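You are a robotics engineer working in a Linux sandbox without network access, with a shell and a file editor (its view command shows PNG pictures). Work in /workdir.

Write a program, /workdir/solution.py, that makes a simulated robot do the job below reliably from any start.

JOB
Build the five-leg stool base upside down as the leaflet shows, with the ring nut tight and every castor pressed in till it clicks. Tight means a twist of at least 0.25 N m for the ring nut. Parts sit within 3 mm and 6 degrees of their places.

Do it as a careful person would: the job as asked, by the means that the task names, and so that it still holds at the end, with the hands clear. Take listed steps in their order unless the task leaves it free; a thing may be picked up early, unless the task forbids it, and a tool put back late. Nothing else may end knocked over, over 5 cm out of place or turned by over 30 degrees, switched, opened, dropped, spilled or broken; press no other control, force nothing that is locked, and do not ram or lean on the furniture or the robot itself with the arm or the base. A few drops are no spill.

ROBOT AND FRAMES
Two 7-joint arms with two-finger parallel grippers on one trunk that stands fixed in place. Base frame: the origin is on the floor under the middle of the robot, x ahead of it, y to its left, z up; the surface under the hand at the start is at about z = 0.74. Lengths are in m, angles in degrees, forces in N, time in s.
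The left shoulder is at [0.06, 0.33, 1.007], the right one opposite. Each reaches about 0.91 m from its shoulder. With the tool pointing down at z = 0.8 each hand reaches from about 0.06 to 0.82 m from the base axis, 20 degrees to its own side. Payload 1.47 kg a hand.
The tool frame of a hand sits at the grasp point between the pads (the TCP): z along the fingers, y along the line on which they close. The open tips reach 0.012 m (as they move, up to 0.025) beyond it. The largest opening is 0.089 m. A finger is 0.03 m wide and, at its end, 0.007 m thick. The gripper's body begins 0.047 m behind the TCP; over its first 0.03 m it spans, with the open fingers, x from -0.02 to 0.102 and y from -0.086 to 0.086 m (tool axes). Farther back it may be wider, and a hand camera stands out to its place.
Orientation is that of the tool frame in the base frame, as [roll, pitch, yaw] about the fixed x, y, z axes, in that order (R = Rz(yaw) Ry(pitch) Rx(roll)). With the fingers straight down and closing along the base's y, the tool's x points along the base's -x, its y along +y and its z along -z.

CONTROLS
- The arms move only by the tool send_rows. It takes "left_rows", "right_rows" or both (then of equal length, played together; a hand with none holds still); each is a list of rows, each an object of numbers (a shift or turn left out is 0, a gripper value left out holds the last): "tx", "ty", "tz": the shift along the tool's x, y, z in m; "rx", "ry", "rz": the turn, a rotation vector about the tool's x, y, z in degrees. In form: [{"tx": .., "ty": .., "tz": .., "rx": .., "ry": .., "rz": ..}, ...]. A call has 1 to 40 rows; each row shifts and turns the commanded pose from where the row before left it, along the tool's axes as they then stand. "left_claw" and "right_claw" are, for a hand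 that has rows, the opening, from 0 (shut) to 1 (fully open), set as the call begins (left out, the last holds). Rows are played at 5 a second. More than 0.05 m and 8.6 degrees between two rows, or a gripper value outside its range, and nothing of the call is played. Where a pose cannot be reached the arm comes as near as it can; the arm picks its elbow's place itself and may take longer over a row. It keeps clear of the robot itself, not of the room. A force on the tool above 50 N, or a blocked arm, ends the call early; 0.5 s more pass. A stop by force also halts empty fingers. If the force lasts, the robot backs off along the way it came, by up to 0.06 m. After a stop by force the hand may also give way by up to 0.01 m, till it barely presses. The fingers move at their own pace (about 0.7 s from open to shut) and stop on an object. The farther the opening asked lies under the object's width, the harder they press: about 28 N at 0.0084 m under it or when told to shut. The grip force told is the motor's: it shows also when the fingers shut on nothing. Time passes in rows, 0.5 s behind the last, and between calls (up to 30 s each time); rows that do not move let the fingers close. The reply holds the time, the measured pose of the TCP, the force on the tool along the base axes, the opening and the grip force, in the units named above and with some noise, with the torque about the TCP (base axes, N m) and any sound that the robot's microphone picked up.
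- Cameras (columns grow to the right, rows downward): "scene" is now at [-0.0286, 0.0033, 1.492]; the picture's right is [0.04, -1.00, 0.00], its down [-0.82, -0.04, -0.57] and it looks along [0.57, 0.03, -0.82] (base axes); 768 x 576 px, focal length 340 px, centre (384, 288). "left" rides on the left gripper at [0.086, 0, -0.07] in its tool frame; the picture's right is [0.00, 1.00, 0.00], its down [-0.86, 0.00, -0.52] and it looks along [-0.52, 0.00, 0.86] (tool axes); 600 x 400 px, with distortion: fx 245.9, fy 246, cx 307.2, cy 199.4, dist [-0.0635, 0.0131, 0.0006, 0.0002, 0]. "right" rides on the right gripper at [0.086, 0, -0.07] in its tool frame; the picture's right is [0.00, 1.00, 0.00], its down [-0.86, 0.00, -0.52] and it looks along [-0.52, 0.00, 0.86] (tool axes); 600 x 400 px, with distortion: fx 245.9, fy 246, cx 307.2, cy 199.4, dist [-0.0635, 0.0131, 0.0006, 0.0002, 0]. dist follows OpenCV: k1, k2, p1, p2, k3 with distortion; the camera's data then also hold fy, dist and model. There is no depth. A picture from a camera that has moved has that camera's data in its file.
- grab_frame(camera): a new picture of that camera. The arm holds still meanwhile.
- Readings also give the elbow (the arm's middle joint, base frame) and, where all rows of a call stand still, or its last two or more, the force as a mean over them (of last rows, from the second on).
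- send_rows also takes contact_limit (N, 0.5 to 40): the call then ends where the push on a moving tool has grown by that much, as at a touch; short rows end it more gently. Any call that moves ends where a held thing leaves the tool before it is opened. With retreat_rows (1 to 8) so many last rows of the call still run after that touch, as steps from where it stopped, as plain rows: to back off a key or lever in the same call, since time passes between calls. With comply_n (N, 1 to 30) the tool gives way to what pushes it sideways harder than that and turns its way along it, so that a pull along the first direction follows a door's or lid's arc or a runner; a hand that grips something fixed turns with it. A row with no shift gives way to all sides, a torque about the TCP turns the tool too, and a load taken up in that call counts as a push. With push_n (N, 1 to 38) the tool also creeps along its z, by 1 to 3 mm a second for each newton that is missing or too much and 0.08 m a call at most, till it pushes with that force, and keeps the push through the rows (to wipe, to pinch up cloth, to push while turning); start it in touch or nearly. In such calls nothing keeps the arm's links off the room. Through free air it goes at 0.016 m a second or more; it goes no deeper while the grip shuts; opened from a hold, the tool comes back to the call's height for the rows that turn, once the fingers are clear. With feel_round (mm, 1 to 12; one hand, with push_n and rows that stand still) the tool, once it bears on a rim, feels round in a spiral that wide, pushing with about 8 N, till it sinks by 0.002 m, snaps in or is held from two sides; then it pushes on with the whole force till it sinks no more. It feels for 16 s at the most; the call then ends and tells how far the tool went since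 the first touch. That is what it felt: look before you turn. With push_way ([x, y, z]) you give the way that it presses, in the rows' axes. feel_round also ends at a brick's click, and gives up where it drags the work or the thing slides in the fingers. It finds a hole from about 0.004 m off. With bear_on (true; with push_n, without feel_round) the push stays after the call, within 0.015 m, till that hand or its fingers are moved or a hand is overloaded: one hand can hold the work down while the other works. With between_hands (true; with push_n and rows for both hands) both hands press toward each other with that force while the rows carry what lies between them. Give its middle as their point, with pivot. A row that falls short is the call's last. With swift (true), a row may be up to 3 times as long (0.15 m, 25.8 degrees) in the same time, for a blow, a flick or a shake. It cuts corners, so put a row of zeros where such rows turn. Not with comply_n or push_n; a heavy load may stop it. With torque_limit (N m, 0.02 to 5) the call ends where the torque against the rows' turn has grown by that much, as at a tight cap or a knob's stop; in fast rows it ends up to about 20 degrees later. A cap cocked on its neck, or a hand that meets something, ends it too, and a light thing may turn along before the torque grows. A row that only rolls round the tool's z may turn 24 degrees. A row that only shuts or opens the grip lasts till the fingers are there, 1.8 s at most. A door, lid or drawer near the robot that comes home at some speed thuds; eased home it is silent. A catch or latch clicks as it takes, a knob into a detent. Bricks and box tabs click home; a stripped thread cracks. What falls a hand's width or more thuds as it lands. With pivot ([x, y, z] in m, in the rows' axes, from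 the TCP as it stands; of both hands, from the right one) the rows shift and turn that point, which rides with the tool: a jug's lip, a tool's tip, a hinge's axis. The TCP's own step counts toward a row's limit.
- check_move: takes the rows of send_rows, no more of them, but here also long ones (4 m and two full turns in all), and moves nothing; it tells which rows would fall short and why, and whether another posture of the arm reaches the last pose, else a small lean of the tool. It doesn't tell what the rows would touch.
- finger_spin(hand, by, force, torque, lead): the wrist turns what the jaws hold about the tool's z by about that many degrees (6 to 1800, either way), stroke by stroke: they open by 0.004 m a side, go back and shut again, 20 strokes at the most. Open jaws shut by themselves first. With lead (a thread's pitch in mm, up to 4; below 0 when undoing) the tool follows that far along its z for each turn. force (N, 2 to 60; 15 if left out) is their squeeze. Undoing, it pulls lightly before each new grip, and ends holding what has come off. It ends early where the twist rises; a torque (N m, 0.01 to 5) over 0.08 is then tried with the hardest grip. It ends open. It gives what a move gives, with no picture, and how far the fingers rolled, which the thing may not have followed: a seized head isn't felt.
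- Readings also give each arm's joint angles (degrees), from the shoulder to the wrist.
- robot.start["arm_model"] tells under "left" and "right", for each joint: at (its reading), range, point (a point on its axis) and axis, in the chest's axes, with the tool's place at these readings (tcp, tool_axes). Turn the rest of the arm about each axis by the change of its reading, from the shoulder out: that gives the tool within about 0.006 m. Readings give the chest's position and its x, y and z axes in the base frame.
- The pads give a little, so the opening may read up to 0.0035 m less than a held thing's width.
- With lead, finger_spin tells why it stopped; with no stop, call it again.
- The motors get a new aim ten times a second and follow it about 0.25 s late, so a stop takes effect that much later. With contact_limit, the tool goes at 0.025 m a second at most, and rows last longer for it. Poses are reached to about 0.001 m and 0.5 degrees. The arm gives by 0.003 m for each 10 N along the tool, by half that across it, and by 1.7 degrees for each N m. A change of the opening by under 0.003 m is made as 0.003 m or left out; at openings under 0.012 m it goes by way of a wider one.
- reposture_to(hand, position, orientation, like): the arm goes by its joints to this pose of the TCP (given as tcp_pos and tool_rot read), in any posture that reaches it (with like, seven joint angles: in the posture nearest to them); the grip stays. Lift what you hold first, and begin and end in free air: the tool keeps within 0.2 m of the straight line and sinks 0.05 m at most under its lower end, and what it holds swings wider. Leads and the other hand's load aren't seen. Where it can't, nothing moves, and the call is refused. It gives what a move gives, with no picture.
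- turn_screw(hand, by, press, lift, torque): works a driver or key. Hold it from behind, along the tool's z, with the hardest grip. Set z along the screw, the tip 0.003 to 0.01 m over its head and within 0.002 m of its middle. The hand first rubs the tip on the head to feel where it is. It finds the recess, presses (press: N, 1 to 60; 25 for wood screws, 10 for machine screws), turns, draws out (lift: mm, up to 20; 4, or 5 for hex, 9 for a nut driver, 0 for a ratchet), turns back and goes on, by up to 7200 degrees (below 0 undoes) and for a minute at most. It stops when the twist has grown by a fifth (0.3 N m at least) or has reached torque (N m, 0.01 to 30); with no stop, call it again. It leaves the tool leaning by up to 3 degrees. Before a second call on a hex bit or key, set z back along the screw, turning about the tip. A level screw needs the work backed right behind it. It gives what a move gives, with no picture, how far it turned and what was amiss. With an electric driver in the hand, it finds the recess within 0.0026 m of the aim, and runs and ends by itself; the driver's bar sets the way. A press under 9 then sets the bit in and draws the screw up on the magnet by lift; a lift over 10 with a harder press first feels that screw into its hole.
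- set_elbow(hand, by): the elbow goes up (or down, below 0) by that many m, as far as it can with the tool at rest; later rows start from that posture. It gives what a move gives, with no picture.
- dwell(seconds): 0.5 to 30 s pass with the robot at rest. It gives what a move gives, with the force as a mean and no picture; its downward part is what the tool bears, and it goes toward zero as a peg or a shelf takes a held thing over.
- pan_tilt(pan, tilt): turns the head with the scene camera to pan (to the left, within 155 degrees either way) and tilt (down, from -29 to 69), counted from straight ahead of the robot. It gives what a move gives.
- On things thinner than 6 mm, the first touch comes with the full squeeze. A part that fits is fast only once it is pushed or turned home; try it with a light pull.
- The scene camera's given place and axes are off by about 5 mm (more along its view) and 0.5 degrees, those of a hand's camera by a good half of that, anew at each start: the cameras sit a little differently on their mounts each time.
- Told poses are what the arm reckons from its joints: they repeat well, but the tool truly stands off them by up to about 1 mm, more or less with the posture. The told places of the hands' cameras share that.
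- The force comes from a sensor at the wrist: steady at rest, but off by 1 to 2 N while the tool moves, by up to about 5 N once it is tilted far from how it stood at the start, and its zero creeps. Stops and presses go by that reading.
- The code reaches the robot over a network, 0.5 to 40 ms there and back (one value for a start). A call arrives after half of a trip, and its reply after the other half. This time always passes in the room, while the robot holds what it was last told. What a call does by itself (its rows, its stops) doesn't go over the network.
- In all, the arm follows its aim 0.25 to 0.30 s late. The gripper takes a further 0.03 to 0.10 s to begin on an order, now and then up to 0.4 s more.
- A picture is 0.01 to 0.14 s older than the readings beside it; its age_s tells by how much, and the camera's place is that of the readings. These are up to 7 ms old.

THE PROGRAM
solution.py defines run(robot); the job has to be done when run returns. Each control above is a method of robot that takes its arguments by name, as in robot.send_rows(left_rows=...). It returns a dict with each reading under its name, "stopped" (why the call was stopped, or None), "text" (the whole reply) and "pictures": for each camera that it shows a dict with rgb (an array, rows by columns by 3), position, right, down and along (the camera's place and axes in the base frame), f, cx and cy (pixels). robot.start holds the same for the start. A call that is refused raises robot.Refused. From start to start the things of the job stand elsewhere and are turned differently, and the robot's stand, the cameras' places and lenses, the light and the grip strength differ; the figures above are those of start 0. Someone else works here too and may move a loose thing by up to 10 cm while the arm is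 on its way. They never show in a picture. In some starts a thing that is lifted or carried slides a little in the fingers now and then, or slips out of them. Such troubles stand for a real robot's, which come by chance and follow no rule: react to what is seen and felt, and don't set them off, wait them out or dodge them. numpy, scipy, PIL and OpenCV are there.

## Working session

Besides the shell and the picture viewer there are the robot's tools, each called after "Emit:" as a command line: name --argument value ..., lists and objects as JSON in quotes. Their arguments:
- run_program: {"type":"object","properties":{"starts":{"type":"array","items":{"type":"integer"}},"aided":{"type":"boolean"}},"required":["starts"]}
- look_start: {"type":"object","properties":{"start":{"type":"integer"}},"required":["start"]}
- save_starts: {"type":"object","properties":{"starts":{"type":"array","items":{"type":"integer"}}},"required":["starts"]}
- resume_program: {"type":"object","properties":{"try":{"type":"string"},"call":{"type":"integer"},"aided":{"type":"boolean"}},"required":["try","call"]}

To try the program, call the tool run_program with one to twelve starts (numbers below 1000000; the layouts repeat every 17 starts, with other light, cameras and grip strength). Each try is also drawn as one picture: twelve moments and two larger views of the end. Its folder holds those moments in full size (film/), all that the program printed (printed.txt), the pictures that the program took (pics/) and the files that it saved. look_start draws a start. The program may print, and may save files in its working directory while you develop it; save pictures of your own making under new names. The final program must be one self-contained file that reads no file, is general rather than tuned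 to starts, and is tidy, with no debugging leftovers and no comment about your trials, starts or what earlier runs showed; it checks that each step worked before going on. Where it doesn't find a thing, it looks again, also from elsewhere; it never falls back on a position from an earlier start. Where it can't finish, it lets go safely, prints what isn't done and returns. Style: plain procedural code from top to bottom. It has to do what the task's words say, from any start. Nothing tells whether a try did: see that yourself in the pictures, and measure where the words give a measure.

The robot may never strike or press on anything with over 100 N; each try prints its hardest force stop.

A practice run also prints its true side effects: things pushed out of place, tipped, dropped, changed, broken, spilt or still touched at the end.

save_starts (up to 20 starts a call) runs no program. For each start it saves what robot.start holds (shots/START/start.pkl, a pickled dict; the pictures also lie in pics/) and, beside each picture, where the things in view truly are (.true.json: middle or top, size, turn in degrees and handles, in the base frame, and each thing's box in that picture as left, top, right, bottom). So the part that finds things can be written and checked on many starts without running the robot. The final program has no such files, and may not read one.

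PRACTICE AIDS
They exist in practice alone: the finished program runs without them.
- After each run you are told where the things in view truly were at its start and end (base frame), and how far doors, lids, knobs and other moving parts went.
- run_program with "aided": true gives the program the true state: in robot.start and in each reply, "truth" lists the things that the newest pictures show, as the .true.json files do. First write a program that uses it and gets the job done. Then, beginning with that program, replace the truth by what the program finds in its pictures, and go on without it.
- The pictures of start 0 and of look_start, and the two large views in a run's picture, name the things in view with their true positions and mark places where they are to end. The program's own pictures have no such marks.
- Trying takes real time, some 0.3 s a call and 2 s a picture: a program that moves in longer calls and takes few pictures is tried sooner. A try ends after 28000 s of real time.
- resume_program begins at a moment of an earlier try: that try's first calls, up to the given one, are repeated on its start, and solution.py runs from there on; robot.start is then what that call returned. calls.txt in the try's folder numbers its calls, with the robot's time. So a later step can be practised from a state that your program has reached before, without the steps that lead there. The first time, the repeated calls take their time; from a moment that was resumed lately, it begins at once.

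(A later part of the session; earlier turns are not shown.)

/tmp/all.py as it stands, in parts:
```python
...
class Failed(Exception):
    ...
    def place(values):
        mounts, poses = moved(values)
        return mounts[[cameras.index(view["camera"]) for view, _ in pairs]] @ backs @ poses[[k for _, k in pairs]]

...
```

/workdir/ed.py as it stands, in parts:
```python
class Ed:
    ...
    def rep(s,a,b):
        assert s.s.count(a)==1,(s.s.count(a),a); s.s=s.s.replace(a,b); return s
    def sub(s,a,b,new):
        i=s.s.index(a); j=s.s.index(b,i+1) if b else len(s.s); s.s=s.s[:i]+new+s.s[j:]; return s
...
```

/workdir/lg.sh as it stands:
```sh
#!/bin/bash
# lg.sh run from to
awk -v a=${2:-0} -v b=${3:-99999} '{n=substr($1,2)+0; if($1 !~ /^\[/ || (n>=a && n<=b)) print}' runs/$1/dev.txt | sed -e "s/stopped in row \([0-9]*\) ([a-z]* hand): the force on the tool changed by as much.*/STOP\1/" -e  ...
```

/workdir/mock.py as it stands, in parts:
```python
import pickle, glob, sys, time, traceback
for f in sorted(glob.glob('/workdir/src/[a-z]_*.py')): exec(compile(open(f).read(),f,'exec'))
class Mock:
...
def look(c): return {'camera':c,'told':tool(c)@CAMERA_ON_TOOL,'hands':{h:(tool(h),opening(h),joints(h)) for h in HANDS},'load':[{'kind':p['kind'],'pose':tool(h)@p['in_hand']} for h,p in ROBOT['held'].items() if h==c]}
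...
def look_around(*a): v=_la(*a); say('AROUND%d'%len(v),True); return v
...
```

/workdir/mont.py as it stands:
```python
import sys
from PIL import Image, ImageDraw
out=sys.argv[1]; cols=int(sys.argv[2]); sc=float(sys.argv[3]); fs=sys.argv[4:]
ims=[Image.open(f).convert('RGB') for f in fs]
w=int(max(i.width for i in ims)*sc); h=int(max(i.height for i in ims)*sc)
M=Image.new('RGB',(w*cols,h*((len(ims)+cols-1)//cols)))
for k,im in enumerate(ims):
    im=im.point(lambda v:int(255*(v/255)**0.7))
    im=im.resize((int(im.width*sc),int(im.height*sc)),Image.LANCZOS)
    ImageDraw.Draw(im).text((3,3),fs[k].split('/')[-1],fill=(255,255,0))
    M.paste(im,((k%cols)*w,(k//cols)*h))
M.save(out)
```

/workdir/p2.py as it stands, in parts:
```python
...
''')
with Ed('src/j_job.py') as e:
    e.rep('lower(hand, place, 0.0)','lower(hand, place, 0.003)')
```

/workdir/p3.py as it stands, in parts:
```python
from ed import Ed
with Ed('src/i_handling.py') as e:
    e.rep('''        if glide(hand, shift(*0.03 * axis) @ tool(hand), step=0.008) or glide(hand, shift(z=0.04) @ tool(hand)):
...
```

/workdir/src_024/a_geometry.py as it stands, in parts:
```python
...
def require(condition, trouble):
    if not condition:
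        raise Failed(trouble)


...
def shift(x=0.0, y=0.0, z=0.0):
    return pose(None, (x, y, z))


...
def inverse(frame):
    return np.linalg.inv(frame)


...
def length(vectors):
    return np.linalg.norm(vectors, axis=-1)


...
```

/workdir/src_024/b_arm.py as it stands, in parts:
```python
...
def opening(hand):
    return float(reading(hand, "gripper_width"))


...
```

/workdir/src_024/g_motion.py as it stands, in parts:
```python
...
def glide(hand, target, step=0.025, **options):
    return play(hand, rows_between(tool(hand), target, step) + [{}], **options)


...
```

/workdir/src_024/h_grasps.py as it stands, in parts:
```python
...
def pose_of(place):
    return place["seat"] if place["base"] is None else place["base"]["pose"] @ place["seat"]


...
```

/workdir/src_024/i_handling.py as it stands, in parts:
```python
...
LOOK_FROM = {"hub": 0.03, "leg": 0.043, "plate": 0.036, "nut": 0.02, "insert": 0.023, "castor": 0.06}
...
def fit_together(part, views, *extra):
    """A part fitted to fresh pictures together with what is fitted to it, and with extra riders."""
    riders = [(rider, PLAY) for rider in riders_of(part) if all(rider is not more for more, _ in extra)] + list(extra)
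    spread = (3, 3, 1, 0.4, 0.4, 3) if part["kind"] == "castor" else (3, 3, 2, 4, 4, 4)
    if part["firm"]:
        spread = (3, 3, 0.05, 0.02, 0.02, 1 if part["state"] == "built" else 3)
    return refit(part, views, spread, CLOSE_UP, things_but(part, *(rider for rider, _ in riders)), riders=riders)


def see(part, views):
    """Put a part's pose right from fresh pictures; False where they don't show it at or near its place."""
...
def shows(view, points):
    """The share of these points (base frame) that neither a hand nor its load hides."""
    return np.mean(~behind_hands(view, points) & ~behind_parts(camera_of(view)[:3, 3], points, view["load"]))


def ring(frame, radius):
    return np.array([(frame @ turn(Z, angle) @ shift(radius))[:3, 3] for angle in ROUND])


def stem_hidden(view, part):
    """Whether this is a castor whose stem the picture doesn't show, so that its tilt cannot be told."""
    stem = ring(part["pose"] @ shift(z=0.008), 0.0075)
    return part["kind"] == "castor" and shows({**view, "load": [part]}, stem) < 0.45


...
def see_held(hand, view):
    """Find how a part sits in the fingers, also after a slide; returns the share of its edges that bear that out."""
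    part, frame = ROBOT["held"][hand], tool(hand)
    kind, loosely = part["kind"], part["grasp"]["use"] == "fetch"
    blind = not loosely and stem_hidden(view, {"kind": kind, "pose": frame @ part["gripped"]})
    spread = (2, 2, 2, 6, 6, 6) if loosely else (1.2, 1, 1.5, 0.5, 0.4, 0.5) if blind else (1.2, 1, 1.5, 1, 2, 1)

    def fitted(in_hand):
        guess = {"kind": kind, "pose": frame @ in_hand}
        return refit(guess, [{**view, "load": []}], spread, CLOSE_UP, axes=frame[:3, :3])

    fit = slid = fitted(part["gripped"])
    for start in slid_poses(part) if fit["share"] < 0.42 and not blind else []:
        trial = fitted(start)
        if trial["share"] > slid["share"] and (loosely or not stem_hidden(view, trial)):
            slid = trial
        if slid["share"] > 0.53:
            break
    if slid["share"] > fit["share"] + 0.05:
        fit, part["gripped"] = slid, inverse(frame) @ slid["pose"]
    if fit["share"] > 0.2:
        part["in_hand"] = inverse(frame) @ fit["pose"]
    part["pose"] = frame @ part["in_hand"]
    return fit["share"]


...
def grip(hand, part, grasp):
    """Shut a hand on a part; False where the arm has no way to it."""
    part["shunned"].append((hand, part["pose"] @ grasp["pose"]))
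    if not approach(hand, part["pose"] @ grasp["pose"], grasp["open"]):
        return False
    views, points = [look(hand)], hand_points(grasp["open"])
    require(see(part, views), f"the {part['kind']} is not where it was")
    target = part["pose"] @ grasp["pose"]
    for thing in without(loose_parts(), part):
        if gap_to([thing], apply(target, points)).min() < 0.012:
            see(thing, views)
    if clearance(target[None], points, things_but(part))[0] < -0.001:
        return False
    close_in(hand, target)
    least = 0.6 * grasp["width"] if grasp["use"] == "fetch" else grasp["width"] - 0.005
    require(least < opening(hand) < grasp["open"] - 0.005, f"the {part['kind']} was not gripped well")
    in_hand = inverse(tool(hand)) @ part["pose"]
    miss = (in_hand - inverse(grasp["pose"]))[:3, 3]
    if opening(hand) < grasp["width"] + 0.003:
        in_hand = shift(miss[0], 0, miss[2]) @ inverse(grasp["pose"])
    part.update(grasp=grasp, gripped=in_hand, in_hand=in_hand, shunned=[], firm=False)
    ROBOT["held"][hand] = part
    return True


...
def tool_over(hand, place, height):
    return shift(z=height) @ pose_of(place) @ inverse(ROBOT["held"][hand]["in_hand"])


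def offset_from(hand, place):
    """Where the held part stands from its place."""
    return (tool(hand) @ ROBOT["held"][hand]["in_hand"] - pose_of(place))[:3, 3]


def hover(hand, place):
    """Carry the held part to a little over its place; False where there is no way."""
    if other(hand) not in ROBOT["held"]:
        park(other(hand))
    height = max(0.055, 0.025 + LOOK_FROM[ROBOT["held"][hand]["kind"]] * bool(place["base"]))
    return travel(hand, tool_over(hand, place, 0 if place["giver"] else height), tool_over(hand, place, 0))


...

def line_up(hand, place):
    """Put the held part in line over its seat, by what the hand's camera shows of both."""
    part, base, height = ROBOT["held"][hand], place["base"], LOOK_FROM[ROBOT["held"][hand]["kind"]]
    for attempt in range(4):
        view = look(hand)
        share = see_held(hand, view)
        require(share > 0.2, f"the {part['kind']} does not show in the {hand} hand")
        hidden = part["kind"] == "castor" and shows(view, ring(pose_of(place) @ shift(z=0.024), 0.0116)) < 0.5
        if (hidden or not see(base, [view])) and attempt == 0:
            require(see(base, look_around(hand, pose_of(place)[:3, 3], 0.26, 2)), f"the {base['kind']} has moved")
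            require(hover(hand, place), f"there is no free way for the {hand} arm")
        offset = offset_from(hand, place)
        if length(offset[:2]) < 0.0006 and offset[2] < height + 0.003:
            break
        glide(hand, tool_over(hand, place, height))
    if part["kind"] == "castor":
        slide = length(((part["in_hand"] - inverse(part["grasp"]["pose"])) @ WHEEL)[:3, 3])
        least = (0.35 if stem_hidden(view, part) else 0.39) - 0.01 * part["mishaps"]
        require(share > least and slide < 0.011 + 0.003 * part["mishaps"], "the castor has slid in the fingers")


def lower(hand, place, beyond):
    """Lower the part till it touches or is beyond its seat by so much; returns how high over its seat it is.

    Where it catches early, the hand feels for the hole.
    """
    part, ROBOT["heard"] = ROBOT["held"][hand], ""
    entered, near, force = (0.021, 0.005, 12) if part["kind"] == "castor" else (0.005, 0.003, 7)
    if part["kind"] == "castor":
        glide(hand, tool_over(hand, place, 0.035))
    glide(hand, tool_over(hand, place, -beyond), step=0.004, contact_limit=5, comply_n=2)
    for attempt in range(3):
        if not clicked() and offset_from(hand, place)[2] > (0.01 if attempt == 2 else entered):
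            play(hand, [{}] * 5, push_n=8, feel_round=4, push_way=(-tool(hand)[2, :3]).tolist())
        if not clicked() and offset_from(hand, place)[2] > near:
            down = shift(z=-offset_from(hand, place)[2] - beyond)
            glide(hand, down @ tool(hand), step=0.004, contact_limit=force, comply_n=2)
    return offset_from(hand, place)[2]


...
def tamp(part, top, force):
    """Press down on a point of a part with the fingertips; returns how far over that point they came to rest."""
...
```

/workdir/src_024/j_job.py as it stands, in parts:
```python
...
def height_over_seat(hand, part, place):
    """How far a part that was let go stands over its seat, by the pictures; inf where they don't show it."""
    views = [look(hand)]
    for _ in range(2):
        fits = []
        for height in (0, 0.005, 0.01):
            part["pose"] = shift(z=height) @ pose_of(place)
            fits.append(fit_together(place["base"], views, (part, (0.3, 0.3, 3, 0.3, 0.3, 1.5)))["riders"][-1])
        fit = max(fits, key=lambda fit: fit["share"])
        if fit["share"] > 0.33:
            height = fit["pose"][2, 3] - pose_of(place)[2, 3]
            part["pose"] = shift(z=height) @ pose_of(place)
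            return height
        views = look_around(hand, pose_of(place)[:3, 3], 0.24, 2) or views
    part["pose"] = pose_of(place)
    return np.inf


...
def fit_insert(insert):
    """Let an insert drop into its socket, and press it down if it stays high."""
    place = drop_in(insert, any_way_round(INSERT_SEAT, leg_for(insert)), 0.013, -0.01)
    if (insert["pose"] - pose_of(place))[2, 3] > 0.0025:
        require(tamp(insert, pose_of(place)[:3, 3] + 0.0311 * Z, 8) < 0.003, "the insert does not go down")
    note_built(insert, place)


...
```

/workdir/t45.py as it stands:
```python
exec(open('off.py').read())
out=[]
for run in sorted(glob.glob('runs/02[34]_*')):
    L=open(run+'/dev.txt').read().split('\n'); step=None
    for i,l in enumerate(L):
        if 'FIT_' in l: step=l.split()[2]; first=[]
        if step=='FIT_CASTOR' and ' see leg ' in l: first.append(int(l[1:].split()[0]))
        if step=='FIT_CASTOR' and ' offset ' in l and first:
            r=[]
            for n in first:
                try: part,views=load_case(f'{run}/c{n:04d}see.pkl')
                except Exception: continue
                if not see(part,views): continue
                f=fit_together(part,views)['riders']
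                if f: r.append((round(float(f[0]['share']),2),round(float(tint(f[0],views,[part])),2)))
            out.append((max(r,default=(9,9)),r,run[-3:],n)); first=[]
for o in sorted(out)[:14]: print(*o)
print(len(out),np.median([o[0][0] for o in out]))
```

```bash
cd /workdir && cat > /tmp/e1.py <<'EOF'
import sys; sys.path.insert(0,'/workdir')
from ed import Ed
with Ed('src/i_handling.py') as e:
    e.rep('''1 if part["state"] == "built" else 3)''','''0.4 if part["state"] == "built" else 3)''')
    e.rep('''    if slid["share"] > fit["share"] + 0.05:''','''    if slid["share"] > max(fit["share"] + 0.05, 0.35):''')
    e.rep('''part.update(grasp=grasp, gripped=in_hand, in_hand=in_hand, shunned=[], firm=False)''',
          '''part.update(grasp=grasp, gripped=in_hand, in_hand=in_hand, opening=opening(hand), shunned=[], firm=False)''')
    e.sub('def line_up(','def lower(','''def line_up(hand, place):
    """Put the held part in line over its seat, by what the hand's camera shows of both; returns the pictures."""
    part, base, views = ROBOT["held"][hand], place["base"], []
    kind, height = part["kind"], LOOK_FROM[part["kind"]]
    for attempt in range(4):
        view = look(hand)
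        views.append(view)
        share = see_held(hand, view)
        require(share > 0.2 and opening(hand) > part["opening"] - 0.002, f"the {kind} has slid in the fingers")
        hidden = kind == "castor" and shows(view, ring(pose_of(place) @ shift(z=0.024), 0.0116)) < 0.5
        if (hidden or not see(base, [view])) and attempt == 0:
            views = look_around(hand, pose_of(place)[:3, 3], 0.26, 2)
            require(see(base, views), f"the {base['kind']} has moved")
            require(hover(hand, place), f"there is no free way for the {hand} arm")
        offset = offset_from(hand, place)
        if length(offset[:2]) < 0.0006 and offset[2] < height + 0.003:
            break
        glide(hand, tool_over(hand, place, height))
    least, slide = 0.35, 0.0
    if kind == "castor":
        least += 0.04 * (not stem_hidden(view, part))
        slide = length(((part["in_hand"] - inverse(part["grasp"]["pose"])) @ WHEEL)[:3, 3])
    require(share > least - 0.01 * part["mishaps"] and slide < 0.011 + 0.003 * part["mishaps"],
            f"the {kind} has slid in the fingers")
    return views


''')
with Ed('src/j_job.py') as e:
    e.rep('''        if fit["share"] > 0.33:
            height''','''        if fit["share"] > (0.48 if part["kind"] == "insert" else 0.33):
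            height''')
    e.rep('''require(tamp(insert, pose_of(place)[:3, 3] + 0.0311 * Z, 8) < 0.003, "the insert does not go down")''',
          '''height = tamp(insert, pose_of(place)[:3, 3] + 0.0311 * Z, 8)
        require(-0.003 < height < 0.0035, "the insert is not down in its socket")''')
    e.rep('''        line_up(hand, place)
        leg["doubted"] = True
''','''        shares = [fit_together(leg, [view])["riders"][0]["share"] for view in line_up(hand, place)]
        leg["doubted"] = True
        require(max(shares) > 0.3 - 0.02 * castor["mishaps"], "the insert does not show in its socket")
''')
EOF
python /tmp/e1.py && sed -i 's/_line_up(hand,place); dlog(.    offset.,r1(offset_from(hand,place)))/r=_line_up(hand,place); dlog("    offset",r1(offset_from(hand,place))); return r/' dev_common.py && grep -n "_line_up" dev_common.py; cat mock.py
```

```text
64:_line_up=line_up
66:    T=tool_over(hand,place,0); dlog('  line_up',(place['base'] or {}).get('kind'),r1(pose_of(place)[:3,3]),'lean %.0f cost %.1f'%(angle_between(T[:3,2],-Z),place['cost'])); r=_line_up(hand,place); dlog("    offset",r1(offset_from(hand,place))); return r
import pickle, glob, sys, time, traceback
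for f in sorted(glob.glob('/workdir/src/[a-z]_*.py')): exec(compile(open(f).read(),f,'exec'))
class Mock:
    class Refused(Exception): pass
    def __init__(s,st): s.start=dict(st); s.now={k:v for k,v in st.items() if k!='pictures'}; s.now.update(text='',stopped=None); s.n=0; s.expect=0; s.swings=0; s.rad=0
    def put(s,h,T,q):
        s.now=dict(s.now); s.now[h+'_tcp_pos']=T[:3,3].tolist(); s.now[h+'_tool_rot']=Rotation.from_matrix(T[:3,:3]).as_euler('xyz',degrees=True).tolist(); s.now[h+'_joint angles']=np.degrees(q).tolist()
    def reposture_to(s,hand,position,orientation,like):
        s.swings+=1; s.rad+=np.abs(np.radians(like)-joints(hand)).max()
        s.put(hand,pose(Rotation.from_euler('xyz',orientation,degrees=True).as_matrix(),position),np.radians(like)); s.now.update(text='',stopped=None); return s.now
    def send_rows(s,**a):
        h='left' if 'left_rows' in a else 'right'; T=tool(h); q=joints(h)[None]; s.n+=1
        for r in a[h+'_rows']:
            if r:
                T=T@nudge([r.get(k,0) for k in('tx','ty','tz')]+[np.radians(r.get(k,0)) for k in('rx','ry','rz')]); q,ok=settle_joints(h,T[None],q)
                if not ok[0]: print('   !! rows out of reach',h,T[:3,3].round(3)); break
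        s.put(h,T,q[0]); s.now.update(text='heard: snap' if getattr(s,'pressing',0) else '',stopped=None)
        if h+'_claw' in a: s.now[h+'_gripper_width']=a[h+'_claw']*FULL_OPENING or s.expect
        return s.now
ROBOT['mount']={c:np.eye(4) for c in HANDS}
def look(c): return {'camera':c,'told':tool(c)@CAMERA_ON_TOOL,'hands':{h:(tool(h),opening(h),joints(h)) for h in HANDS},'load':[{'kind':p['kind'],'pose':tool(h)@p['in_hand']} for h,p in ROBOT['held'].items() if h==c]}
_la=look_around
def look_around(*a): v=_la(*a); say('AROUND%d'%len(v),True); return v
see=lambda p,v:True
def see_held(h,v): p=ROBOT['held'][h]; p['pose']=tool(h)@p['in_hand']; return .5
height_over_seat=lambda *a:0.0
def hunt(p): pt=np.append(middle_of(p)[:2],.77); look_around(nearer_hand(pt),pt,.22,4)
_grip=grip
def grip(h,p,g):
    ROBOT['link'].expect=g['width']; T=p['pose']@g['pose']; r=_grip(h,p,g)
    say(f"{h[0].upper()}{g['use']}{p['pose'][:2,3].round(2)}c{g['cost']:.1f} l{angle_between(T[:3,2],-Z):.0f}"+' NOWAY'*(not r),g['use']!='fit' or not r); return r
_hover=hover
def hover(h,pl):
    T=tool_over(h,pl,0); r=_hover(h,pl); say(f"->{(pl['base'] or {}).get('kind',pl['giver'] or 'table')}{pose_of(pl)[:2,3].round(2)}l{angle_between(T[:3,2],-Z):.0f} c{pl['cost']:.1f}"+' NOWAY'*(not r),not r or pl['cost']>0); return r
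def lower(h,pl,b):
    glide(h,tool_over(h,pl,0)); ROBOT['heard']=''; return 0.0
_play=play
def play(h,rows,*a,**k):
    if 'pivot' in k:
        P=shift(*k['pivot']); D=P@nudge([0,0,0]+[np.radians(rows[0][n]) for n in('rx','ry','rz')])@inverse(P); rows=rows_between(np.eye(4),D,1)*(len(rows)-1); say('swivel %.0f'%(turn_between(np.eye(4),D)*len(rows)))
    return _play(h,rows,*a,**k)
SAID=[]
def say(t,odd=False): SAID.append((t,odd))
def bear_down(h,f): ROBOT['heard']='snap'
_st=steady
def steady(*a): ROBOT['link'].expect=.03; r=_st(*a); ROBOT['link'].expect=.055; return r
def twist_up(h): return True
_sn=screw_nut
def screw_nut(nut):
    global play
    keep=play; play=lambda h,rows,*a,**k: 'torque_limit' in k or keep(h,rows,*a,**k)
    try: _sn(nut)
    finally: play=keep
def straighten_legs(hub):
    for leg in parts_of('leg'): h=steady([leg],1,HANDS); back_off(h,.05); say(h[0])
for s in map(int,sys.argv[1:]):
    room,parts=pickle.load(open(f'v/found{s}.pkl','rb')); ROOM.update(room); ROOM['parts']=parts; ROOM['wall']+=.003; [p.update(stops=[],mishaps=0,doubted=False) for p in parts]
    st=pickle.load(open(f'shots/{s}/start.pkl','rb')); R=Mock(st); ROBOT.update(link=R,now=R.now,held={},rest={}); learn_arms(st)
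    print('=====',s); t0=time.process_time()
    travel('left',rest_pose('left')); park('right'); park('left')
    for step,kind in steps():
        t=time.process_time(); SAID.clear(); err=None
        try: step(next_part(kind))
        except Exception: err=traceback.format_exc(limit=-3)
        if err or any(o for _,o in SAID) or time.process_time()-t>8: print(' ',step.__name__,' '.join(x for x,_ in SAID).replace('0.','.').replace('  ',' '),'cpu %.0f'%(time.process_time()-t),flush=True)
        if err:
            pickle.dump((ROOM,{k:v for k,v in ROBOT.items() if k!='link'}),open(f'v/mockfail{s}.pkl','wb'))
            print('   !!',*[l.strip()[:110] for l in err.split('\n') if 'line' in l or 'Error' in l or 'Failed:' in l][-3:],sep=' | ')
            if step is not straighten_legs: break
    print('  total cpu',round(time.process_time()-t0),'rows',R.n,'swings',R.swings,'rad',round(R.rad),flush=True)
```

```bash
cd /workdir && sed -i 's/f=fit_together(part,views)\[.riders.\]/f=max((fit_together(part,[v])["riders"] for v in views),key=lambda f:f[0]["share"] if f else 0)/; s/r.append((round(float(f\[0\]\[.share.\]),2),round(float(tint(f\[0\],views,\[part\])),2)))/r.append((round(float(f[0]["share"]),2),len(views)))/' t45.py && (OMP_NUM_THREADS=1 timeout 550 python t45.py > /tmp/t45.txt 2>&1 &) ; sed -i 's/^height_over_seat=lambda/fit_together=lambda *a:{"riders":[{"share":1}]}\nheight_over_seat=lambda/' mock.py && OMP_NUM_THREADS=1 timeout 500 python mock.py 9; sleep 20; cat /tmp/t45.txt
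```

```text
===== 9
  fit_leg Lpass[.59 .35]c1.0 l2 ->left[ .37 -.05]l45 c5.6 Rfit[ .37 -.05]c.0 l45 ->hub[.5 .04]l0 c.0 cpu 12
  fit_insert Rfit[ .45 -.36]c.5 l30 ->leg[.65 .22]l30 c.0 cpu 3
   !! | File "/workdir/src/j_job.py", line 294, in fit_insert | File "/workdir/src/a_geometry.py", line 22, in require | Failed: the insert is not down in its socket
  total cpu 28 rows 142 swings 41 rad 75
(0.18, 1) [(0.18, 1), (0.13, 1)] 102 682
(0.18, 1) [(0.18, 1), (0.13, 1), (0.14, 1), (0.11, 1)] t99 1017
(0.2, 1) [(0.2, 1), (0.14, 1), (0.19, 1), (0.14, 1)] t99 951
(0.23, 1) [(0.06, 1), (0.06, 1), (0.07, 1), (0.23, 1)] t99 1178
(0.38, 1) [(0.38, 1)] 110 632
(0.44, 1) [(0.44, 1), (0.21, 1), (0.29, 1), (0.26, 1)] t99 700
(0.64, 1) [(0.64, 1), (0.63, 1), (0.63, 1), (0.58, 1)] t83 1002
(0.65, 1) [(0.65, 1), (0.63, 1)] t99 667
(0.67, 1) [(0.66, 1), (0.66, 1), (0.67, 1), (0.66, 1)] 108 684
(0.67, 1) [(0.67, 1), (0.65, 1)] 113 494
(0.67, 1) [(0.67, 1), (0.66, 1), (0.64, 1), (0.66, 1)] t87 956
(0.68, 1) [(0.68, 1), (0.58, 1), (0.62, 1), (0.59, 1)] 115 684
(0.68, 1) [(0.68, 1), (0.65, 1), (0.66, 1), (0.68, 1)] t99 718
(0.68, 1) [(0.68, 1), (0.67, 1)] t84 663
102 0.73
```

```bash
cd /workdir && sed -i 's/^height_over_seat=lambda \*a:0.0/def height_over_seat(h,p,pl): p["pose"]=pose_of(pl); return 0.0/' mock.py && (OMP_NUM_THREADS=1 timeout 500 python mock.py 9 > /tmp/m9.txt & OMP_NUM_THREADS=1 timeout 500 python mock.py 3 > /tmp/m3.txt; wait); cat /tmp/m9.txt /tmp/m3.txt | cut -c1-250
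df -h /workdir | tail -1
```

```text
===== 9
  fit_leg Lpass[.59 .35]c1.0 l2 ->left[ .37 -.05]l45 c5.6 Rfit[ .37 -.05]c.0 l45 ->hub[.5 .04]l0 c.0 cpu 13
  fit_castor Rfit[ .44 -.43]c1.7 l27 ->leg[.65 .22]l30 c.0 AROUND2 ->leg[.65 .22]l30 c.0 cpu 24
  fit_castor Rfit[ .27 -.42]c.8 l3 ->leg[.37 .28]l0 c.0 cpu 26
  fit_castor AROUND4 Rfit[ .53 -.47]c1.2 l8 ->leg[.24 .03]l0 c.0 cpu 2
  fit_castor AROUND4 Rfetch[ .64 -.51]c2.6 l15 ->table[ .58 -.08]l15 c11.5 AROUND4 Rcarry[ .58 -.08]c1.0 l45 ->leg[ .43 -.17]l45 c4.4 Rfit[ .43 -.17]c.2 l15 swivel 0 cpu 30
  total cpu 122 rows 275 swings 93 rad 155
===== 3
  fit_insert Rfit[ .58 -.36]c.0 l0 ->table[ .58 -.1 ]l0 c4.5 Lfit[ .58 -.1 ]c.2 l15 ->leg[.77 .19]l15 c.0 cpu 17
  fit_insert Rfit[ .73 -.37]c.0 l0 ->table[.4 .02]l0 c4.0 Lfit[.4 .02]c.0 l0 ->leg[.53 .33]l0 c.0 cpu 17
  fit_castor Rfit[ .65 -.43]c.2 l12 ->table[ .58 -.15]l34 c5.1 AROUND4 Lfit[ .58 -.15]c.2 l34 ->leg[.77 .19]l15 c.0 cpu 23
  fit_castor Rfit[ .57 -.43]c.2 l12 ->table[ .58 -.15]l34 c5.1 AROUND4 Lfit[ .58 -.15]c.2 l34 ->leg[.53 .33]l15 c.0 cpu 25
  fit_castor AROUND3 Rfetch[ .79 -.38]c2.1 l15 ->table[ .56 -.16]l16 c11.6 AROUND4 Lcarry[ .56 -.16]c1.0 l45 ->leg[.32 .14]l45 c4.4 Lfit[.32 .14]c.2 l15 swivel 0 cpu 29
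  fit_castor AROUND2 Rfetch[ .5 -.55]c3.2 l18 ->table[ .55 -.05]l25 c1.3 AROUND4 Rfit[ .55 -.05]c.5 l61 ->leg[ .44 -.12]l30 c.0 cpu 33
  total cpu 166 rows 319 swings 109 rad 185
/dev/vda        252G   13G   69G  16% /
```

Emit:
run_program --starts '[116,117,118,119,121,122,123,124,126,127,128,131]'

```text
start 116: the simulator could not run this start; take another

start 117: the program ran to its end; ended at 1876 s after 1015 calls; force stops 0; side effects: none; picture: runs/025_start117/film.png
truly, at the start (base frame, m): slotted hub middle [0.607, 0.085, 0.777], turned -157.0 degrees; locking plate middle [0.725, -0.272, 0.768], turned -90.0 degrees; base leg middle [0.461, 0.482, 0.775], turned 76.0 degrees; socket insert middle [0.467, -0.358, 0.767], turned -90.0 degrees; base leg middle [0.534, 0.431, 0.775], turned 89.0 degrees; socket insert middle [0.551, -0.358, 0.767], turned -90.0 degrees; base leg middle [0.618, 0.431, 0.775], turned 89.0 degrees; socket insert middle [0.507, -0.364, 0.767], turned -35.0 degrees; base leg middle [0.702, 0.43, 0.775], turned 89.0 degrees; socket insert middle [0.672, -0.373, 0.767], turned -41.0 degrees; base leg middle [0.786, 0.429, 0.775], turned 89.0 degrees; socket insert middle [0.814, -0.22, 0.767], turned -50.0 degrees; ring nut middle [0.64, -0.166, 0.749], turned 15.0 degrees; grey castor middle [0.471, -0.428, 0.796], turned 0.0 degrees; grey castor middle [0.555, -0.428, 0.796], turned 0.0 degrees; grey castor middle [0.639, -0.428, 0.796], turned 0.0 degrees
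truly, at the end (base frame, m): slotted hub middle [0.608, 0.04, 0.777], turned 83.0 degrees; locking plate middle [0.609, 0.04, 0.794], turned -38.0 degrees; base leg middle [0.468, 0.059, 0.763], turned 172.0 degrees; socket insert middle [0.779, -0.122, 0.771], turned 27.0 degrees; base leg middle [0.582, 0.18, 0.763], turned 101.0 degrees; base leg middle [0.733, 0.108, 0.763], turned 28.0 degrees; socket insert middle [0.376, 0.072, 0.771], turned -98.0 degrees; base leg middle [0.547, -0.088, 0.763], turned -115.0 degrees; socket insert middle [0.815, 0.153, 0.771], turned -134.0 degrees; base leg middle [0.711, -0.058, 0.763], turned -43.0 degrees; ring nut middle [0.608, 0.04, 0.811], turned 142.0 degrees; grey castor middle [0.791, -0.133, 0.805], turned -44.0 degrees; grey castor middle [0.562, 0.287, 0.805], turned 101.0 degrees; grey castor middle [0.83, 0.16, 0.805], turned 28.0 degrees; grey castor middle [0.359, 0.074, 0.805], turned 172.0 degrees; grey castor middle [0.5, -0.187, 0.805], turned -115.0 degrees
Trouble: the leg was not gripped well.
The stool base is built.

start 118: the simulator could not run this start; take another

start 119: the simulator could not run this start; take another

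start 121: the simulator could not run this start; take another

start 122: the simulator could not run this start; take another

start 123: the simulator could not run this start; take another

start 124: the simulator could not run this start; take another

start 126: the simulator could not run this start; take another

start 127: the program ran to its end; ended at 1724 s after 895 calls; force stops 0; side effects: none; picture: runs/025_start127/film.png
truly, at the start (base frame, m): slotted hub middle [0.552, -0.028, 0.777], turned 164.0 degrees; locking plate middle [0.668, -0.334, 0.768], turned -92.0 degrees; base leg middle [0.42, 0.311, 0.772], turned 83.0 degrees; socket insert middle [0.407, -0.412, 0.767], turned -92.0 degrees; base leg middle [0.478, 0.461, 0.775], turned 90.0 degrees; socket insert middle [0.524, -0.41, 0.767], turned -115.0 degrees; base leg middle [0.562, 0.461, 0.775], turned 90.0 degrees; socket insert middle [0.575, -0.417, 0.767], turned -92.0 degrees; base leg middle [0.646, 0.461, 0.775], turned 90.0 degrees; socket insert middle [0.77, -0.313, 0.767], turned 171.0 degrees; base leg middle [0.749, 0.41, 0.775], turned 117.0 degrees; socket insert middle [0.771, -0.233, 0.755], turned -107.0 degrees; ring nut middle [0.383, -0.259, 0.758], turned -38.0 degrees; grey castor middle [0.379, -0.526, 0.777], turned 36.0 degrees; grey castor middle [0.471, -0.5, 0.791], turned 87.0 degrees; grey castor middle [0.578, -0.501, 0.791], turned 58.0 degrees
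truly, at the end (base frame, m): slotted hub middle [0.563, 0.0, 0.777], turned -54.0 degrees; locking plate middle [0.564, 0.0, 0.794], turned -55.0 degrees; base leg middle [0.679, 0.083, 0.763], turned 35.0 degrees; base leg middle [0.518, -0.134, 0.763], turned -109.0 degrees; base leg middle [0.422, 0.0, 0.763], turned 180.0 degrees; socket insert middle [0.755, 0.137, 0.771], turned 65.0 degrees; base leg middle [0.52, 0.134, 0.763], turned 108.0 degrees; base leg middle [0.678, -0.084, 0.763], turned -36.0 degrees; socket insert middle [0.329, 0.001, 0.771], turned 76.0 degrees; ring nut middle [0.563, 0.0, 0.811], turned 113.0 degrees; grey castor middle [0.312, 0.001, 0.805], turned 180.0 degrees; grey castor middle [0.766, -0.149, 0.805], turned -36.0 degrees; grey castor middle [0.768, 0.146, 0.805], turned 35.0 degrees; grey castor middle [0.487, 0.239, 0.805], turned 108.0 degrees; grey castor middle [0.482, -0.238, 0.805], turned -109.0 degrees; leg board middle [0.562, 0.461, 0.746], turned -90.0 degrees
The stool base is built.

start 128: the simulator could not run this start; take another

start 131: the program ran to its end; ended at 1831 s after 1016 calls; force stops 0; side effects: none; picture: runs/025_start131/film.png
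truly, at the start (base frame, m): slotted hub middle [0.689, 0.089, 0.777], turned -21.0 degrees; locking plate middle [0.725, -0.322, 0.768], turned -90.0 degrees; base leg middle [0.456, 0.454, 0.775], turned 91.0 degrees; socket insert middle [0.596, -0.415, 0.767], turned -104.0 degrees; base leg middle [0.529, 0.276, 0.77], turned 88.0 degrees; socket insert middle [0.526, -0.404, 0.767], turned -22.0 degrees; base leg middle [0.596, 0.367, 0.775], turned 90.0 degrees; socket insert middle [0.635, -0.408, 0.767], turned -90.0 degrees; base leg middle [0.708, 0.459, 0.775], turned 91.0 degrees; socket insert middle [0.799, -0.425, 0.767], turned 92.0 degrees; base leg middle [0.845, 0.477, 0.773], turned -71.0 degrees; socket insert middle [0.805, -0.231, 0.755], turned 18.0 degrees; ring nut middle [0.433, -0.393, 0.761], turned -162.0 degrees; grey castor middle [0.455, -0.569, 0.768], turned -49.0 degrees; grey castor middle [0.55, -0.484, 0.791], turned 87.0 degrees; grey castor middle [0.639, -0.478, 0.796], turned 0.0 degrees
truly, at the end (base frame, m): slotted hub middle [0.601, 0.005, 0.777], turned 157.0 degrees; locking plate middle [0.601, 0.006, 0.794], turned 161.0 degrees; base leg middle [0.571, 0.144, 0.763], turned 102.0 degrees; socket insert middle [0.778, -0.15, 0.771], turned 19.0 degrees; base leg middle [0.724, 0.077, 0.763], turned 30.0 degrees; socket insert middle [0.804, 0.124, 0.771], turned -111.0 degrees; base leg middle [0.46, 0.017, 0.763], turned 175.0 degrees; socket insert middle [0.551, 0.236, 0.771], turned 115.0 degrees; base leg middle [0.545, -0.125, 0.763], turned -113.0 degrees; socket insert middle [0.367, 0.025, 0.771], turned -5.0 degrees; base leg middle [0.708, -0.088, 0.763], turned -41.0 degrees; ring nut middle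 [0.601, 0.005, 0.811], turned -31.0 degrees; grey castor middle [0.502, -0.226, 0.805], turned -114.0 degrees; grey castor middle [0.791, -0.161, 0.805], turned -41.0 degrees; grey castor middle [0.818, 0.133, 0.805], turned 31.0 degrees; grey castor middle [0.548, 0.252, 0.805], turned 102.0 degrees
Trouble: the leg did not go in.
Trouble: the left hand met something.
The stool base is built.
```

```bash
cd /workdir; for s in 116 117 118 119 121 122 123 124 126 127 128 131; do echo "== $s $(ls runs/025_start$s 2>/dev/null | wc -l)"; tail -n 2 runs/025_start$s/dev.txt 2>/dev/null | cut -c1-160; done; free -m; dmesg 2>/dev/null | tail -5
```

```text
== 116 4
[2 t7] SURVEY real 7 cpu 2
[68 t89]     found hub 0.45 [-0.6, -3.5, 0.2, 0.0, 0.0, -0.6] True
== 117 309
[1013 t1868]     stool [0.1, 0.4, 0.3, 0.4, -0.4] [0.55, 0.59, 0.49, 0.42, 0.5, 0.55, 0.48]
[1015 t1876] END real 3366 cpu 360 mem 429
== 118 4
[2 t7] SURVEY real 6 cpu 2
[68 t87]     found hub 0.58 [-2.2, 3.7, -0.3, 0.0, 0.0, -0.1] True
== 119 4
[42 t57]       POSTURE off by 11 left [29.4, 0.7, 0.0, 129.6, 6.5, 49.0, -83.5] [18.5, 0.6, 10.8, 129.7, 6.5, 49.0, -83.6]
[66 t84]     found hub 0.52 [-4.1, -2.8, 0.0, -0.0, 0.0, 0.1] True
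== 121 4
[42 t54]       POSTURE off by 12 left [25.9, 0.3, 0.0, 130.0, 6.5, 48.9, -83.5] [14.0, 0.4, 11.9, 130.0, 6.3, 49.0, -83.5]
[66 t82]     found hub 0.49 [-2.2, -1.9, 0.1, 0.0, 0.1, 0.2] True
== 122 4
[37 t41]       POSTURE off by 15 right [31.2, 2.8, 0.0, 115.0, -0.6, 42.2, 1.6] [16.6, 2.9, 14.9, 115.0, -1.5, 42.1, 2.2]
[66 t80]     found hub 0.53 [4.2, -1.9, 0.2, -0.0, 0.0, 0.1] True
== 123 4
[2 t7] SURVEY real 6 cpu 2
[66 t82]     found hub 0.6 [0.4, 3.6, -0.0, -0.0, 0.0, 0.3] True
== 124 4
[15 t19]       POSTURE off by 13 left [12.4, -2.3, 0.0, 120.6, 8.8, 42.9, -23.1] [-0.9, -2.4, 13.1, 120.6, 9.3, 43.0, -23.4]
[68 t84]     found hub 0.47 [-0.1, 0.4, -0.4, 0.0, -0.0, 0.1] True
== 126 4
[22 t28]       POSTURE off by 10 right [12.5, -3.5, 0.0, 116.4, -20.5, 72.7, 109.6] [2.5, -3.4, 9.8, 116.3, -20.0, 72.7, 109.4]
[68 t86]     found hub 0.46 [0.4, 0.3, 0.3, -0.0, -0.0, 0.1] True
== 127 313
[889 t1713]        right {'contact_limit': 5} F [1.0, 0.2, 0.4] w 58.0 z 774.9 Tz 0.01 
[895 t1724] END real 3364 cpu 354 mem 446
== 128 4
[2 t7] SURVEY real 7 cpu 2
[66 t79]     found hub 0.46 [2.0, -4.4, -0.0, 0.1, 0.0, 0.3] True
== 131 319
[1014 t1823]     stool [0.2, 0.4, 0.2, -0.6, -0.4] [0.63, 0.65, 0.52, 0.51, 0.53, 0.57, 0.54]
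[1016 t1831] END real 3368 cpu 316 mem 452
               total        used        free      shared  buff/cache   available
Mem:            3984         376        2830          13        1026        3608
Swap:              0           0           0
```

```bash
cd /workdir && for s in 117 131; do grep -n -B14 -A3 "FAILED" runs/025_start$s/dev.txt | sed -E "s/np.float64\(([^)]*)\)/\1/g; s/stopped in row ([0-9]*) \([a-z]* hand\): the force on the tool changed.*/STOP\1/; s/^[0-9]+.//; s/   +/  /g" | cut -c1-170; echo ======; done
```

```text
[284 t460]  gripped True w 34.0
[287 t467]  line_up hub [572.8, 43.0, 740.1] lean 0 cost 0.0
[289 t468]  held leg [0.51] 0.51 [-0.9, -0.1, -2.0, 0.6, 0.1, 0.1] w 34.0
[289 t468]  see hub True [0.57] [0.1, 1.1, 0.0, 0.0, 0.0, 0.0]
[292 t471]  held leg [0.51] 0.51 [-1.3, 0.2, -1.7, 0.4, -0.1, 0.1] w 34.0
[292 t471]  see hub True [0.45] [-0.1, 0.1, 0.0, 0.0, 0.0, 0.1]
[292 t471]  offset [-0.0, -0.5, 42.5]
[293 t475]  left {'contact_limit': 5, 'comply_n': 2} F [0.1, 0.1, -0.1] w 34.0 z 782.1 Tz 0.01 STOP13
[293 t475]  lowered [0.3, -0.3, 1.5]
[297 t479]  height leg -1.3 [0.65, 0.65, 0.64] 0.62
[297 t479] FIT_LEG leg real 1221 cpu 118
[297 t479]  grip left leg [786.7, 320.4, 752.1] [-0.0, -0.0, 1.0] fetch cost 3.7 lean 10 w 56
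[301 t496]  see leg True [0.49] [-0.9, -0.2, 0.0, 0.0, -0.0, 0.2]
[303 t501]  left {'contact_limit': 5} F [0.1, 0.2, -0.3] w 66.5 z 783.9 Tz -0.01 
[304 t503] FAILED fit_leg the leg was not gripped well
[304 t503] RECOVER leg real 1253 cpu 128
[305 t504]  dwell right {'seconds': 1} F [-0.2, 0.3, -0.5] w 88.8 z 1119.9 Tz 0.0 
[307 t508] FIND_STOOL real 1257 cpu 128
======
[190 t254]  see hub True [0.59] [-0.0, 0.2, 0.0, 0.0, -0.0, -0.1]
[193 t256]  held leg [0.61] 0.61 [0.9, -0.8, -6.2, 0.1, 4.5, 0.0] w 34.0
[193 t256]  see hub True [0.61] [0.1, -0.0, 0.0, 0.0, -0.0, 0.0]
[196 t259]  held leg [0.19] 0.62 [2.7, -0.4, -13.0, -0.0, 10.9, 0.1] w 34.0
[196 t259]  see hub True [0.59] [-0.2, 0.1, 0.0, 0.0, -0.0, -0.1]
[197 t260]  offset [0.7, -0.8, 45.4]
[198 t262]  left {'contact_limit': 5, 'comply_n': 2} F [0.3, -0.2, -1.0] w 34.0 z 826.3 Tz 0.02 STOP3
[199 t272]  left {'push_n': 8, 'feel_round': 4, 'push_way': [0.19, 0.0, 0.98]} F [-0.1, -0.4, 1.3] w 34.0 z 814.3 Tz 0.06 the left tool went since the first touch: [-0.00
[200 t274]  left {'contact_limit': 7, 'comply_n': 2} F [0.3, -1.1, -1.0] w 34.0 z 813.5 Tz 0.04 STOP3
[201 t291]  left {'push_n': 8, 'feel_round': 4, 'push_way': [0.13, -0.01, 0.99]} F [-9.0, 3.5, 10.1] w 34.0 z 810.3 Tz -0.32 the left tool went since the first touch: [0.
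[202 t293]  left {'contact_limit': 7, 'comply_n': 2} F [0.0, -1.1, 0.9] w 34.0 z 810.1 Tz 0.02 STOP3
[203 t310]  left {'push_n': 8, 'feel_round': 4, 'push_way': [0.14, -0.01, 0.99]} F [5.3, -5.4, 2.2] w 34.0 z 808.4 Tz 0.37 the left tool went since the first touch: [-0.0
[204 t312]  left {'contact_limit': 7, 'comply_n': 2} F [0.2, -0.7, 0.8] w 34.0 z 808.4 Tz 0.1 STOP3
[204 t312]  lowered [-3.3, 8.0, 29.8]
[204 t312] FAILED fit_leg the leg did not go in
[204 t312] RECOVER leg real 1137 cpu 130
[205 t313]  dwell right {'seconds': 1} F [0.2, 0.2, -0.1] w 88.8 z 1119.7 Tz 0.0 
[206 t317]  left {'contact_limit': 7} F [0.1, -0.3, -1.1] w 34.0 z 858.0 Tz 0.02 
--
[276 t428]  gripped True w 34.0
[279 t433]  line_up hub [592.7, 39.4, 740.4] lean 0 cost 0.0
[281 t434]  held leg [0.59] 0.59 [-0.2, 0.2, -0.8, 0.0, -0.5, 0.4] w 34.0
[281 t434]  see hub True [0.69] [-0.7, -0.8, 0.0, -0.0, 0.0, 0.0]
[284 t437]  held leg [0.61] 0.61 [-0.2, -0.1, -0.8, -0.0, -0.4, 0.5] w 34.0
[284 t437]  see hub True [0.64] [0.3, -0.1, 0.0, 0.0, -0.0, -0.0]
[284 t437]  offset [0.3, -0.1, 42.9]
[285 t441]  left {'contact_limit': 5, 'comply_n': 2} F [0.2, 0.3, -0.2] w 34.0 z 781.7 Tz 0.0 STOP13
[285 t441]  lowered [0.3, 0.2, 0.4]
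[289 t445]  height leg -0.9 [0.72, 0.72, 0.72] 0.48
[289 t445] FIT_LEG leg real 1317 cpu 136
[289 t445]  grip left leg [807.7, 580.6, 756.6] [-0.1, -0.2, 1.0] fetch cost 6.8 lean 18 w 72
[293 t461]  see leg True [0.63] [-2.3, -1.3, 1.7, 0.3, 1.3, 0.5]
[295 t465]  left {'contact_limit': 5} F [-0.1, 0.2, 0.4] w 82.4 z 806.5 Tz 0.01 STOP2
[295 t465] FAILED fit_leg the left hand met something
[295 t465] RECOVER leg real 1343 cpu 146
[296 t467]  dwell right {'seconds': 1} F [0.4, 0.1, -0.2] w 88.8 z 1120.1 Tz -0.01 
[298 t470] FIND_STOOL real 1348 cpu 146
======
```

```bash
cd /workdir && ./lg.sh 025_start117 297 385 150 | grep -v -E "^[0-9]+ +(held|see hub)"; echo; ./lg.sh 025_start131 289 400 150 | grep -v -E "^[0-9]+ +(held|see hub)"; python mont.py /tmp/m.png 2 0.8 runs/025_start117/o0301see.jpg runs/025_start131/o0293see.jpg
```

```text
297 height leg -1.3 [.65 .65 .64] .62
297 FIT_LEG leg
297 grip left leg [786.7 320.4 752.1] [0 0 1] fetch cost 3.7 lean 10 w 56
301 see leg True [.49] [-.9 -.2 0 0 0 .2]
303 left {cl: 5} F [.1 .2 -.3] w 66.5 z 783.9 Tz -.01 
304 FAILED fit_leg the leg was not gripped well
304 RECOVER leg
305 dwell right {seconds: 1} F [-.2 .3 -.5] w 88.8 z 1119.9 Tz .0 
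307 FIND_STOOL
316 HUNT leg
326 fit leg 3 .08 [-.1 0 1] 
326 found leg .62 [-51.1 10.5 -.1 0 0 -29] True
326 FIT_LEG leg
326 grip left leg [734.7 330.7 752.1] [0 0 1] fit cost 5.0 lean 15 w 34
330 see leg True [.67] [-.5 .1 0 0 0 .2]
332 left {cl: 5} F [-.1 .1 -.4] w 45.6 z 792.7 Tz .0 
333 gripped True w 34.0
337 line_up hub [632.6 16.1 740.2] lean 15 cost .0
348 offset [-.3 -.5 44.7]
349 left {cl: 5 cn: 2} F [-.1 0 1.4] w 34.0 z 781.4 Tz .01 STOP13
349 lowered [.5 -1.1 .1]
353 height leg 2.1 [.59 .59 .59] .51
353 FIT_PLATE plate
353 grip right plate [726.3 -271.3 760.6] [0 0 1] fit cost .0 lean 0 w 52
358 see plate True [.64] [-.6 .3 0 0 0 0]
360 right {cl: 5} F [-.2 .2 -.1] w 64.0 z 789.3 Tz .0 
361 gripped True w 49.9
364 line_up hub [605.3 40.3 786.2] lean 0 cost .0
369 offset [-.3 -.2 36.8]
370 right {cl: 5 cn: 2} F [-.8 -.3 -2.6] w 49.9 z 815.9 Tz -.01 STOP11
370 lowered [-.4 .8 2.6]
374 height plate 2.3 [.61 .64 .64] .65
374 START_NUT nut
374 grip right nut [641.8 -165.6 740.2] [0 0 1] fit cost .0 lean 0 w 55
378 see nut True [.56] [-1.4 .1 0 0 0 0]
380 right {cl: 5} F [-.3 .2 -.1] w 66.0 z 766.0 Tz -.02 
381 gripped True w 56.9
384 line_up hub [607.9 40.5 808.2] lean 0 cost .0

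289 height leg -.9 [.72 .72 .72] .48
289 FIT_LEG leg
289 grip left leg [807.7 580.6 756.6] [-.1 -.2 1] fetch cost 6.8 lean 18 w 72
293 see leg True [.63] [-2.3 -1.3 1.7 .3 1.3 .5]
295 left {cl: 5} F [-.1 .2 .4] w 82.4 z 806.5 Tz .01 STOP2
295 FAILED fit_leg the left hand met something
295 RECOVER leg
296 dwell right {seconds: 1} F [.4 .1 -.2] w 88.8 z 1120.1 Tz -.01 
298 FIND_STOOL
307 HUNT leg
316 fit leg 3 .64 [-.1 -.2 1] 
316 found leg .64 [.1 -.9 -1 1.6 -4.1 3.9] None
316 FIT_LEG leg
316 grip left leg [805.4 578.5 757.4] [-.1 -.2 1] fetch cost 5.7 lean 20 w 64
320 see leg True [.66] [-.2 -.9 .9 .7 .2 .4]
322 left {cl: 5} F [-.2 .2 0] w 74.0 z 788.4 Tz .0 
323 gripped True w 42.8
327 put [446 79 740] [0 0 1] lean 30 cost 4.3 
331 left {cl: 3} F [-.9 -.2 -.3] w 35.6 z 779.6 Tz .11 STOP10
335 see leg False [.22 .19 .22 .2 .18 .2 .23] [0 0 0 0 0 0]
335 HUNT leg
344 fit leg 3 .08 [0 .1 1] 
344 found leg .63 [-21.9 -6.6 0 0 0 -29.9] True
344 grip right leg [424.1 72.5 740] [0 0 1] fit cost .0 lean 0 w 34
349 see leg True [.61] [0 1.1 0 0 0 -.1]
351 right {cl: 5} F [.4 0 .2] w 46.4 z 781.3 Tz .0 
352 gripped True w 34.0
356 line_up hub [626.8 -17.2 740.3] lean 0 cost .0
361 offset [.1 -.2 43.2]
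362 right {cl: 5 cn: 2} F [.2 -.2 .3] w 34.0 z 781.6 Tz .01 STOP13
362 lowered [.5 0 1.1]
366 height leg 1.7 [.72 .72 .72] .73
366 FIT_PLATE plate
366 grip right plate [724.2 -322 762.8] [0 0 1] fit cost .0 lean 0 w 52
370 see plate True [.71] [1.1 -.1 0 0 0 0]
372 right {cl: 5} F [.4 .3 .1] w 64.4 z 790.3 Tz .0 
373 gripped True w 52.0
376 line_up hub [599.2 5 786.4] lean 0 cost .0
381 offset [-.2 .3 36.3]
382 right {cl: 5 cn: 2} F [.5 -.3 -3.7] w 52.0 z 817.4 Tz .0 STOP11
383 right {cl: 7 cn: 2} F [.1 -.4 -2.5] w 52.0 z 816.7 Tz -.01 STOP3
383 lowered [-.3 -.3 2.4]
387 height plate 2.5 [.63 .65 .65] .68
387 START_NUT nut
387 grip right nut [431.4 -392.7 752.2] [0 0 1] fit cost .0 lean 0 w 55
391 see nut True [.54] [1.1 -.5 0 0 0 0]
393 right {cl: 5} F [.3 .4 -.1] w 65.6 z 777.7 Tz .0 
394 gripped True w 56.8
397 line_up hub [600 4.4 808.5] lean 0 cost .0
```

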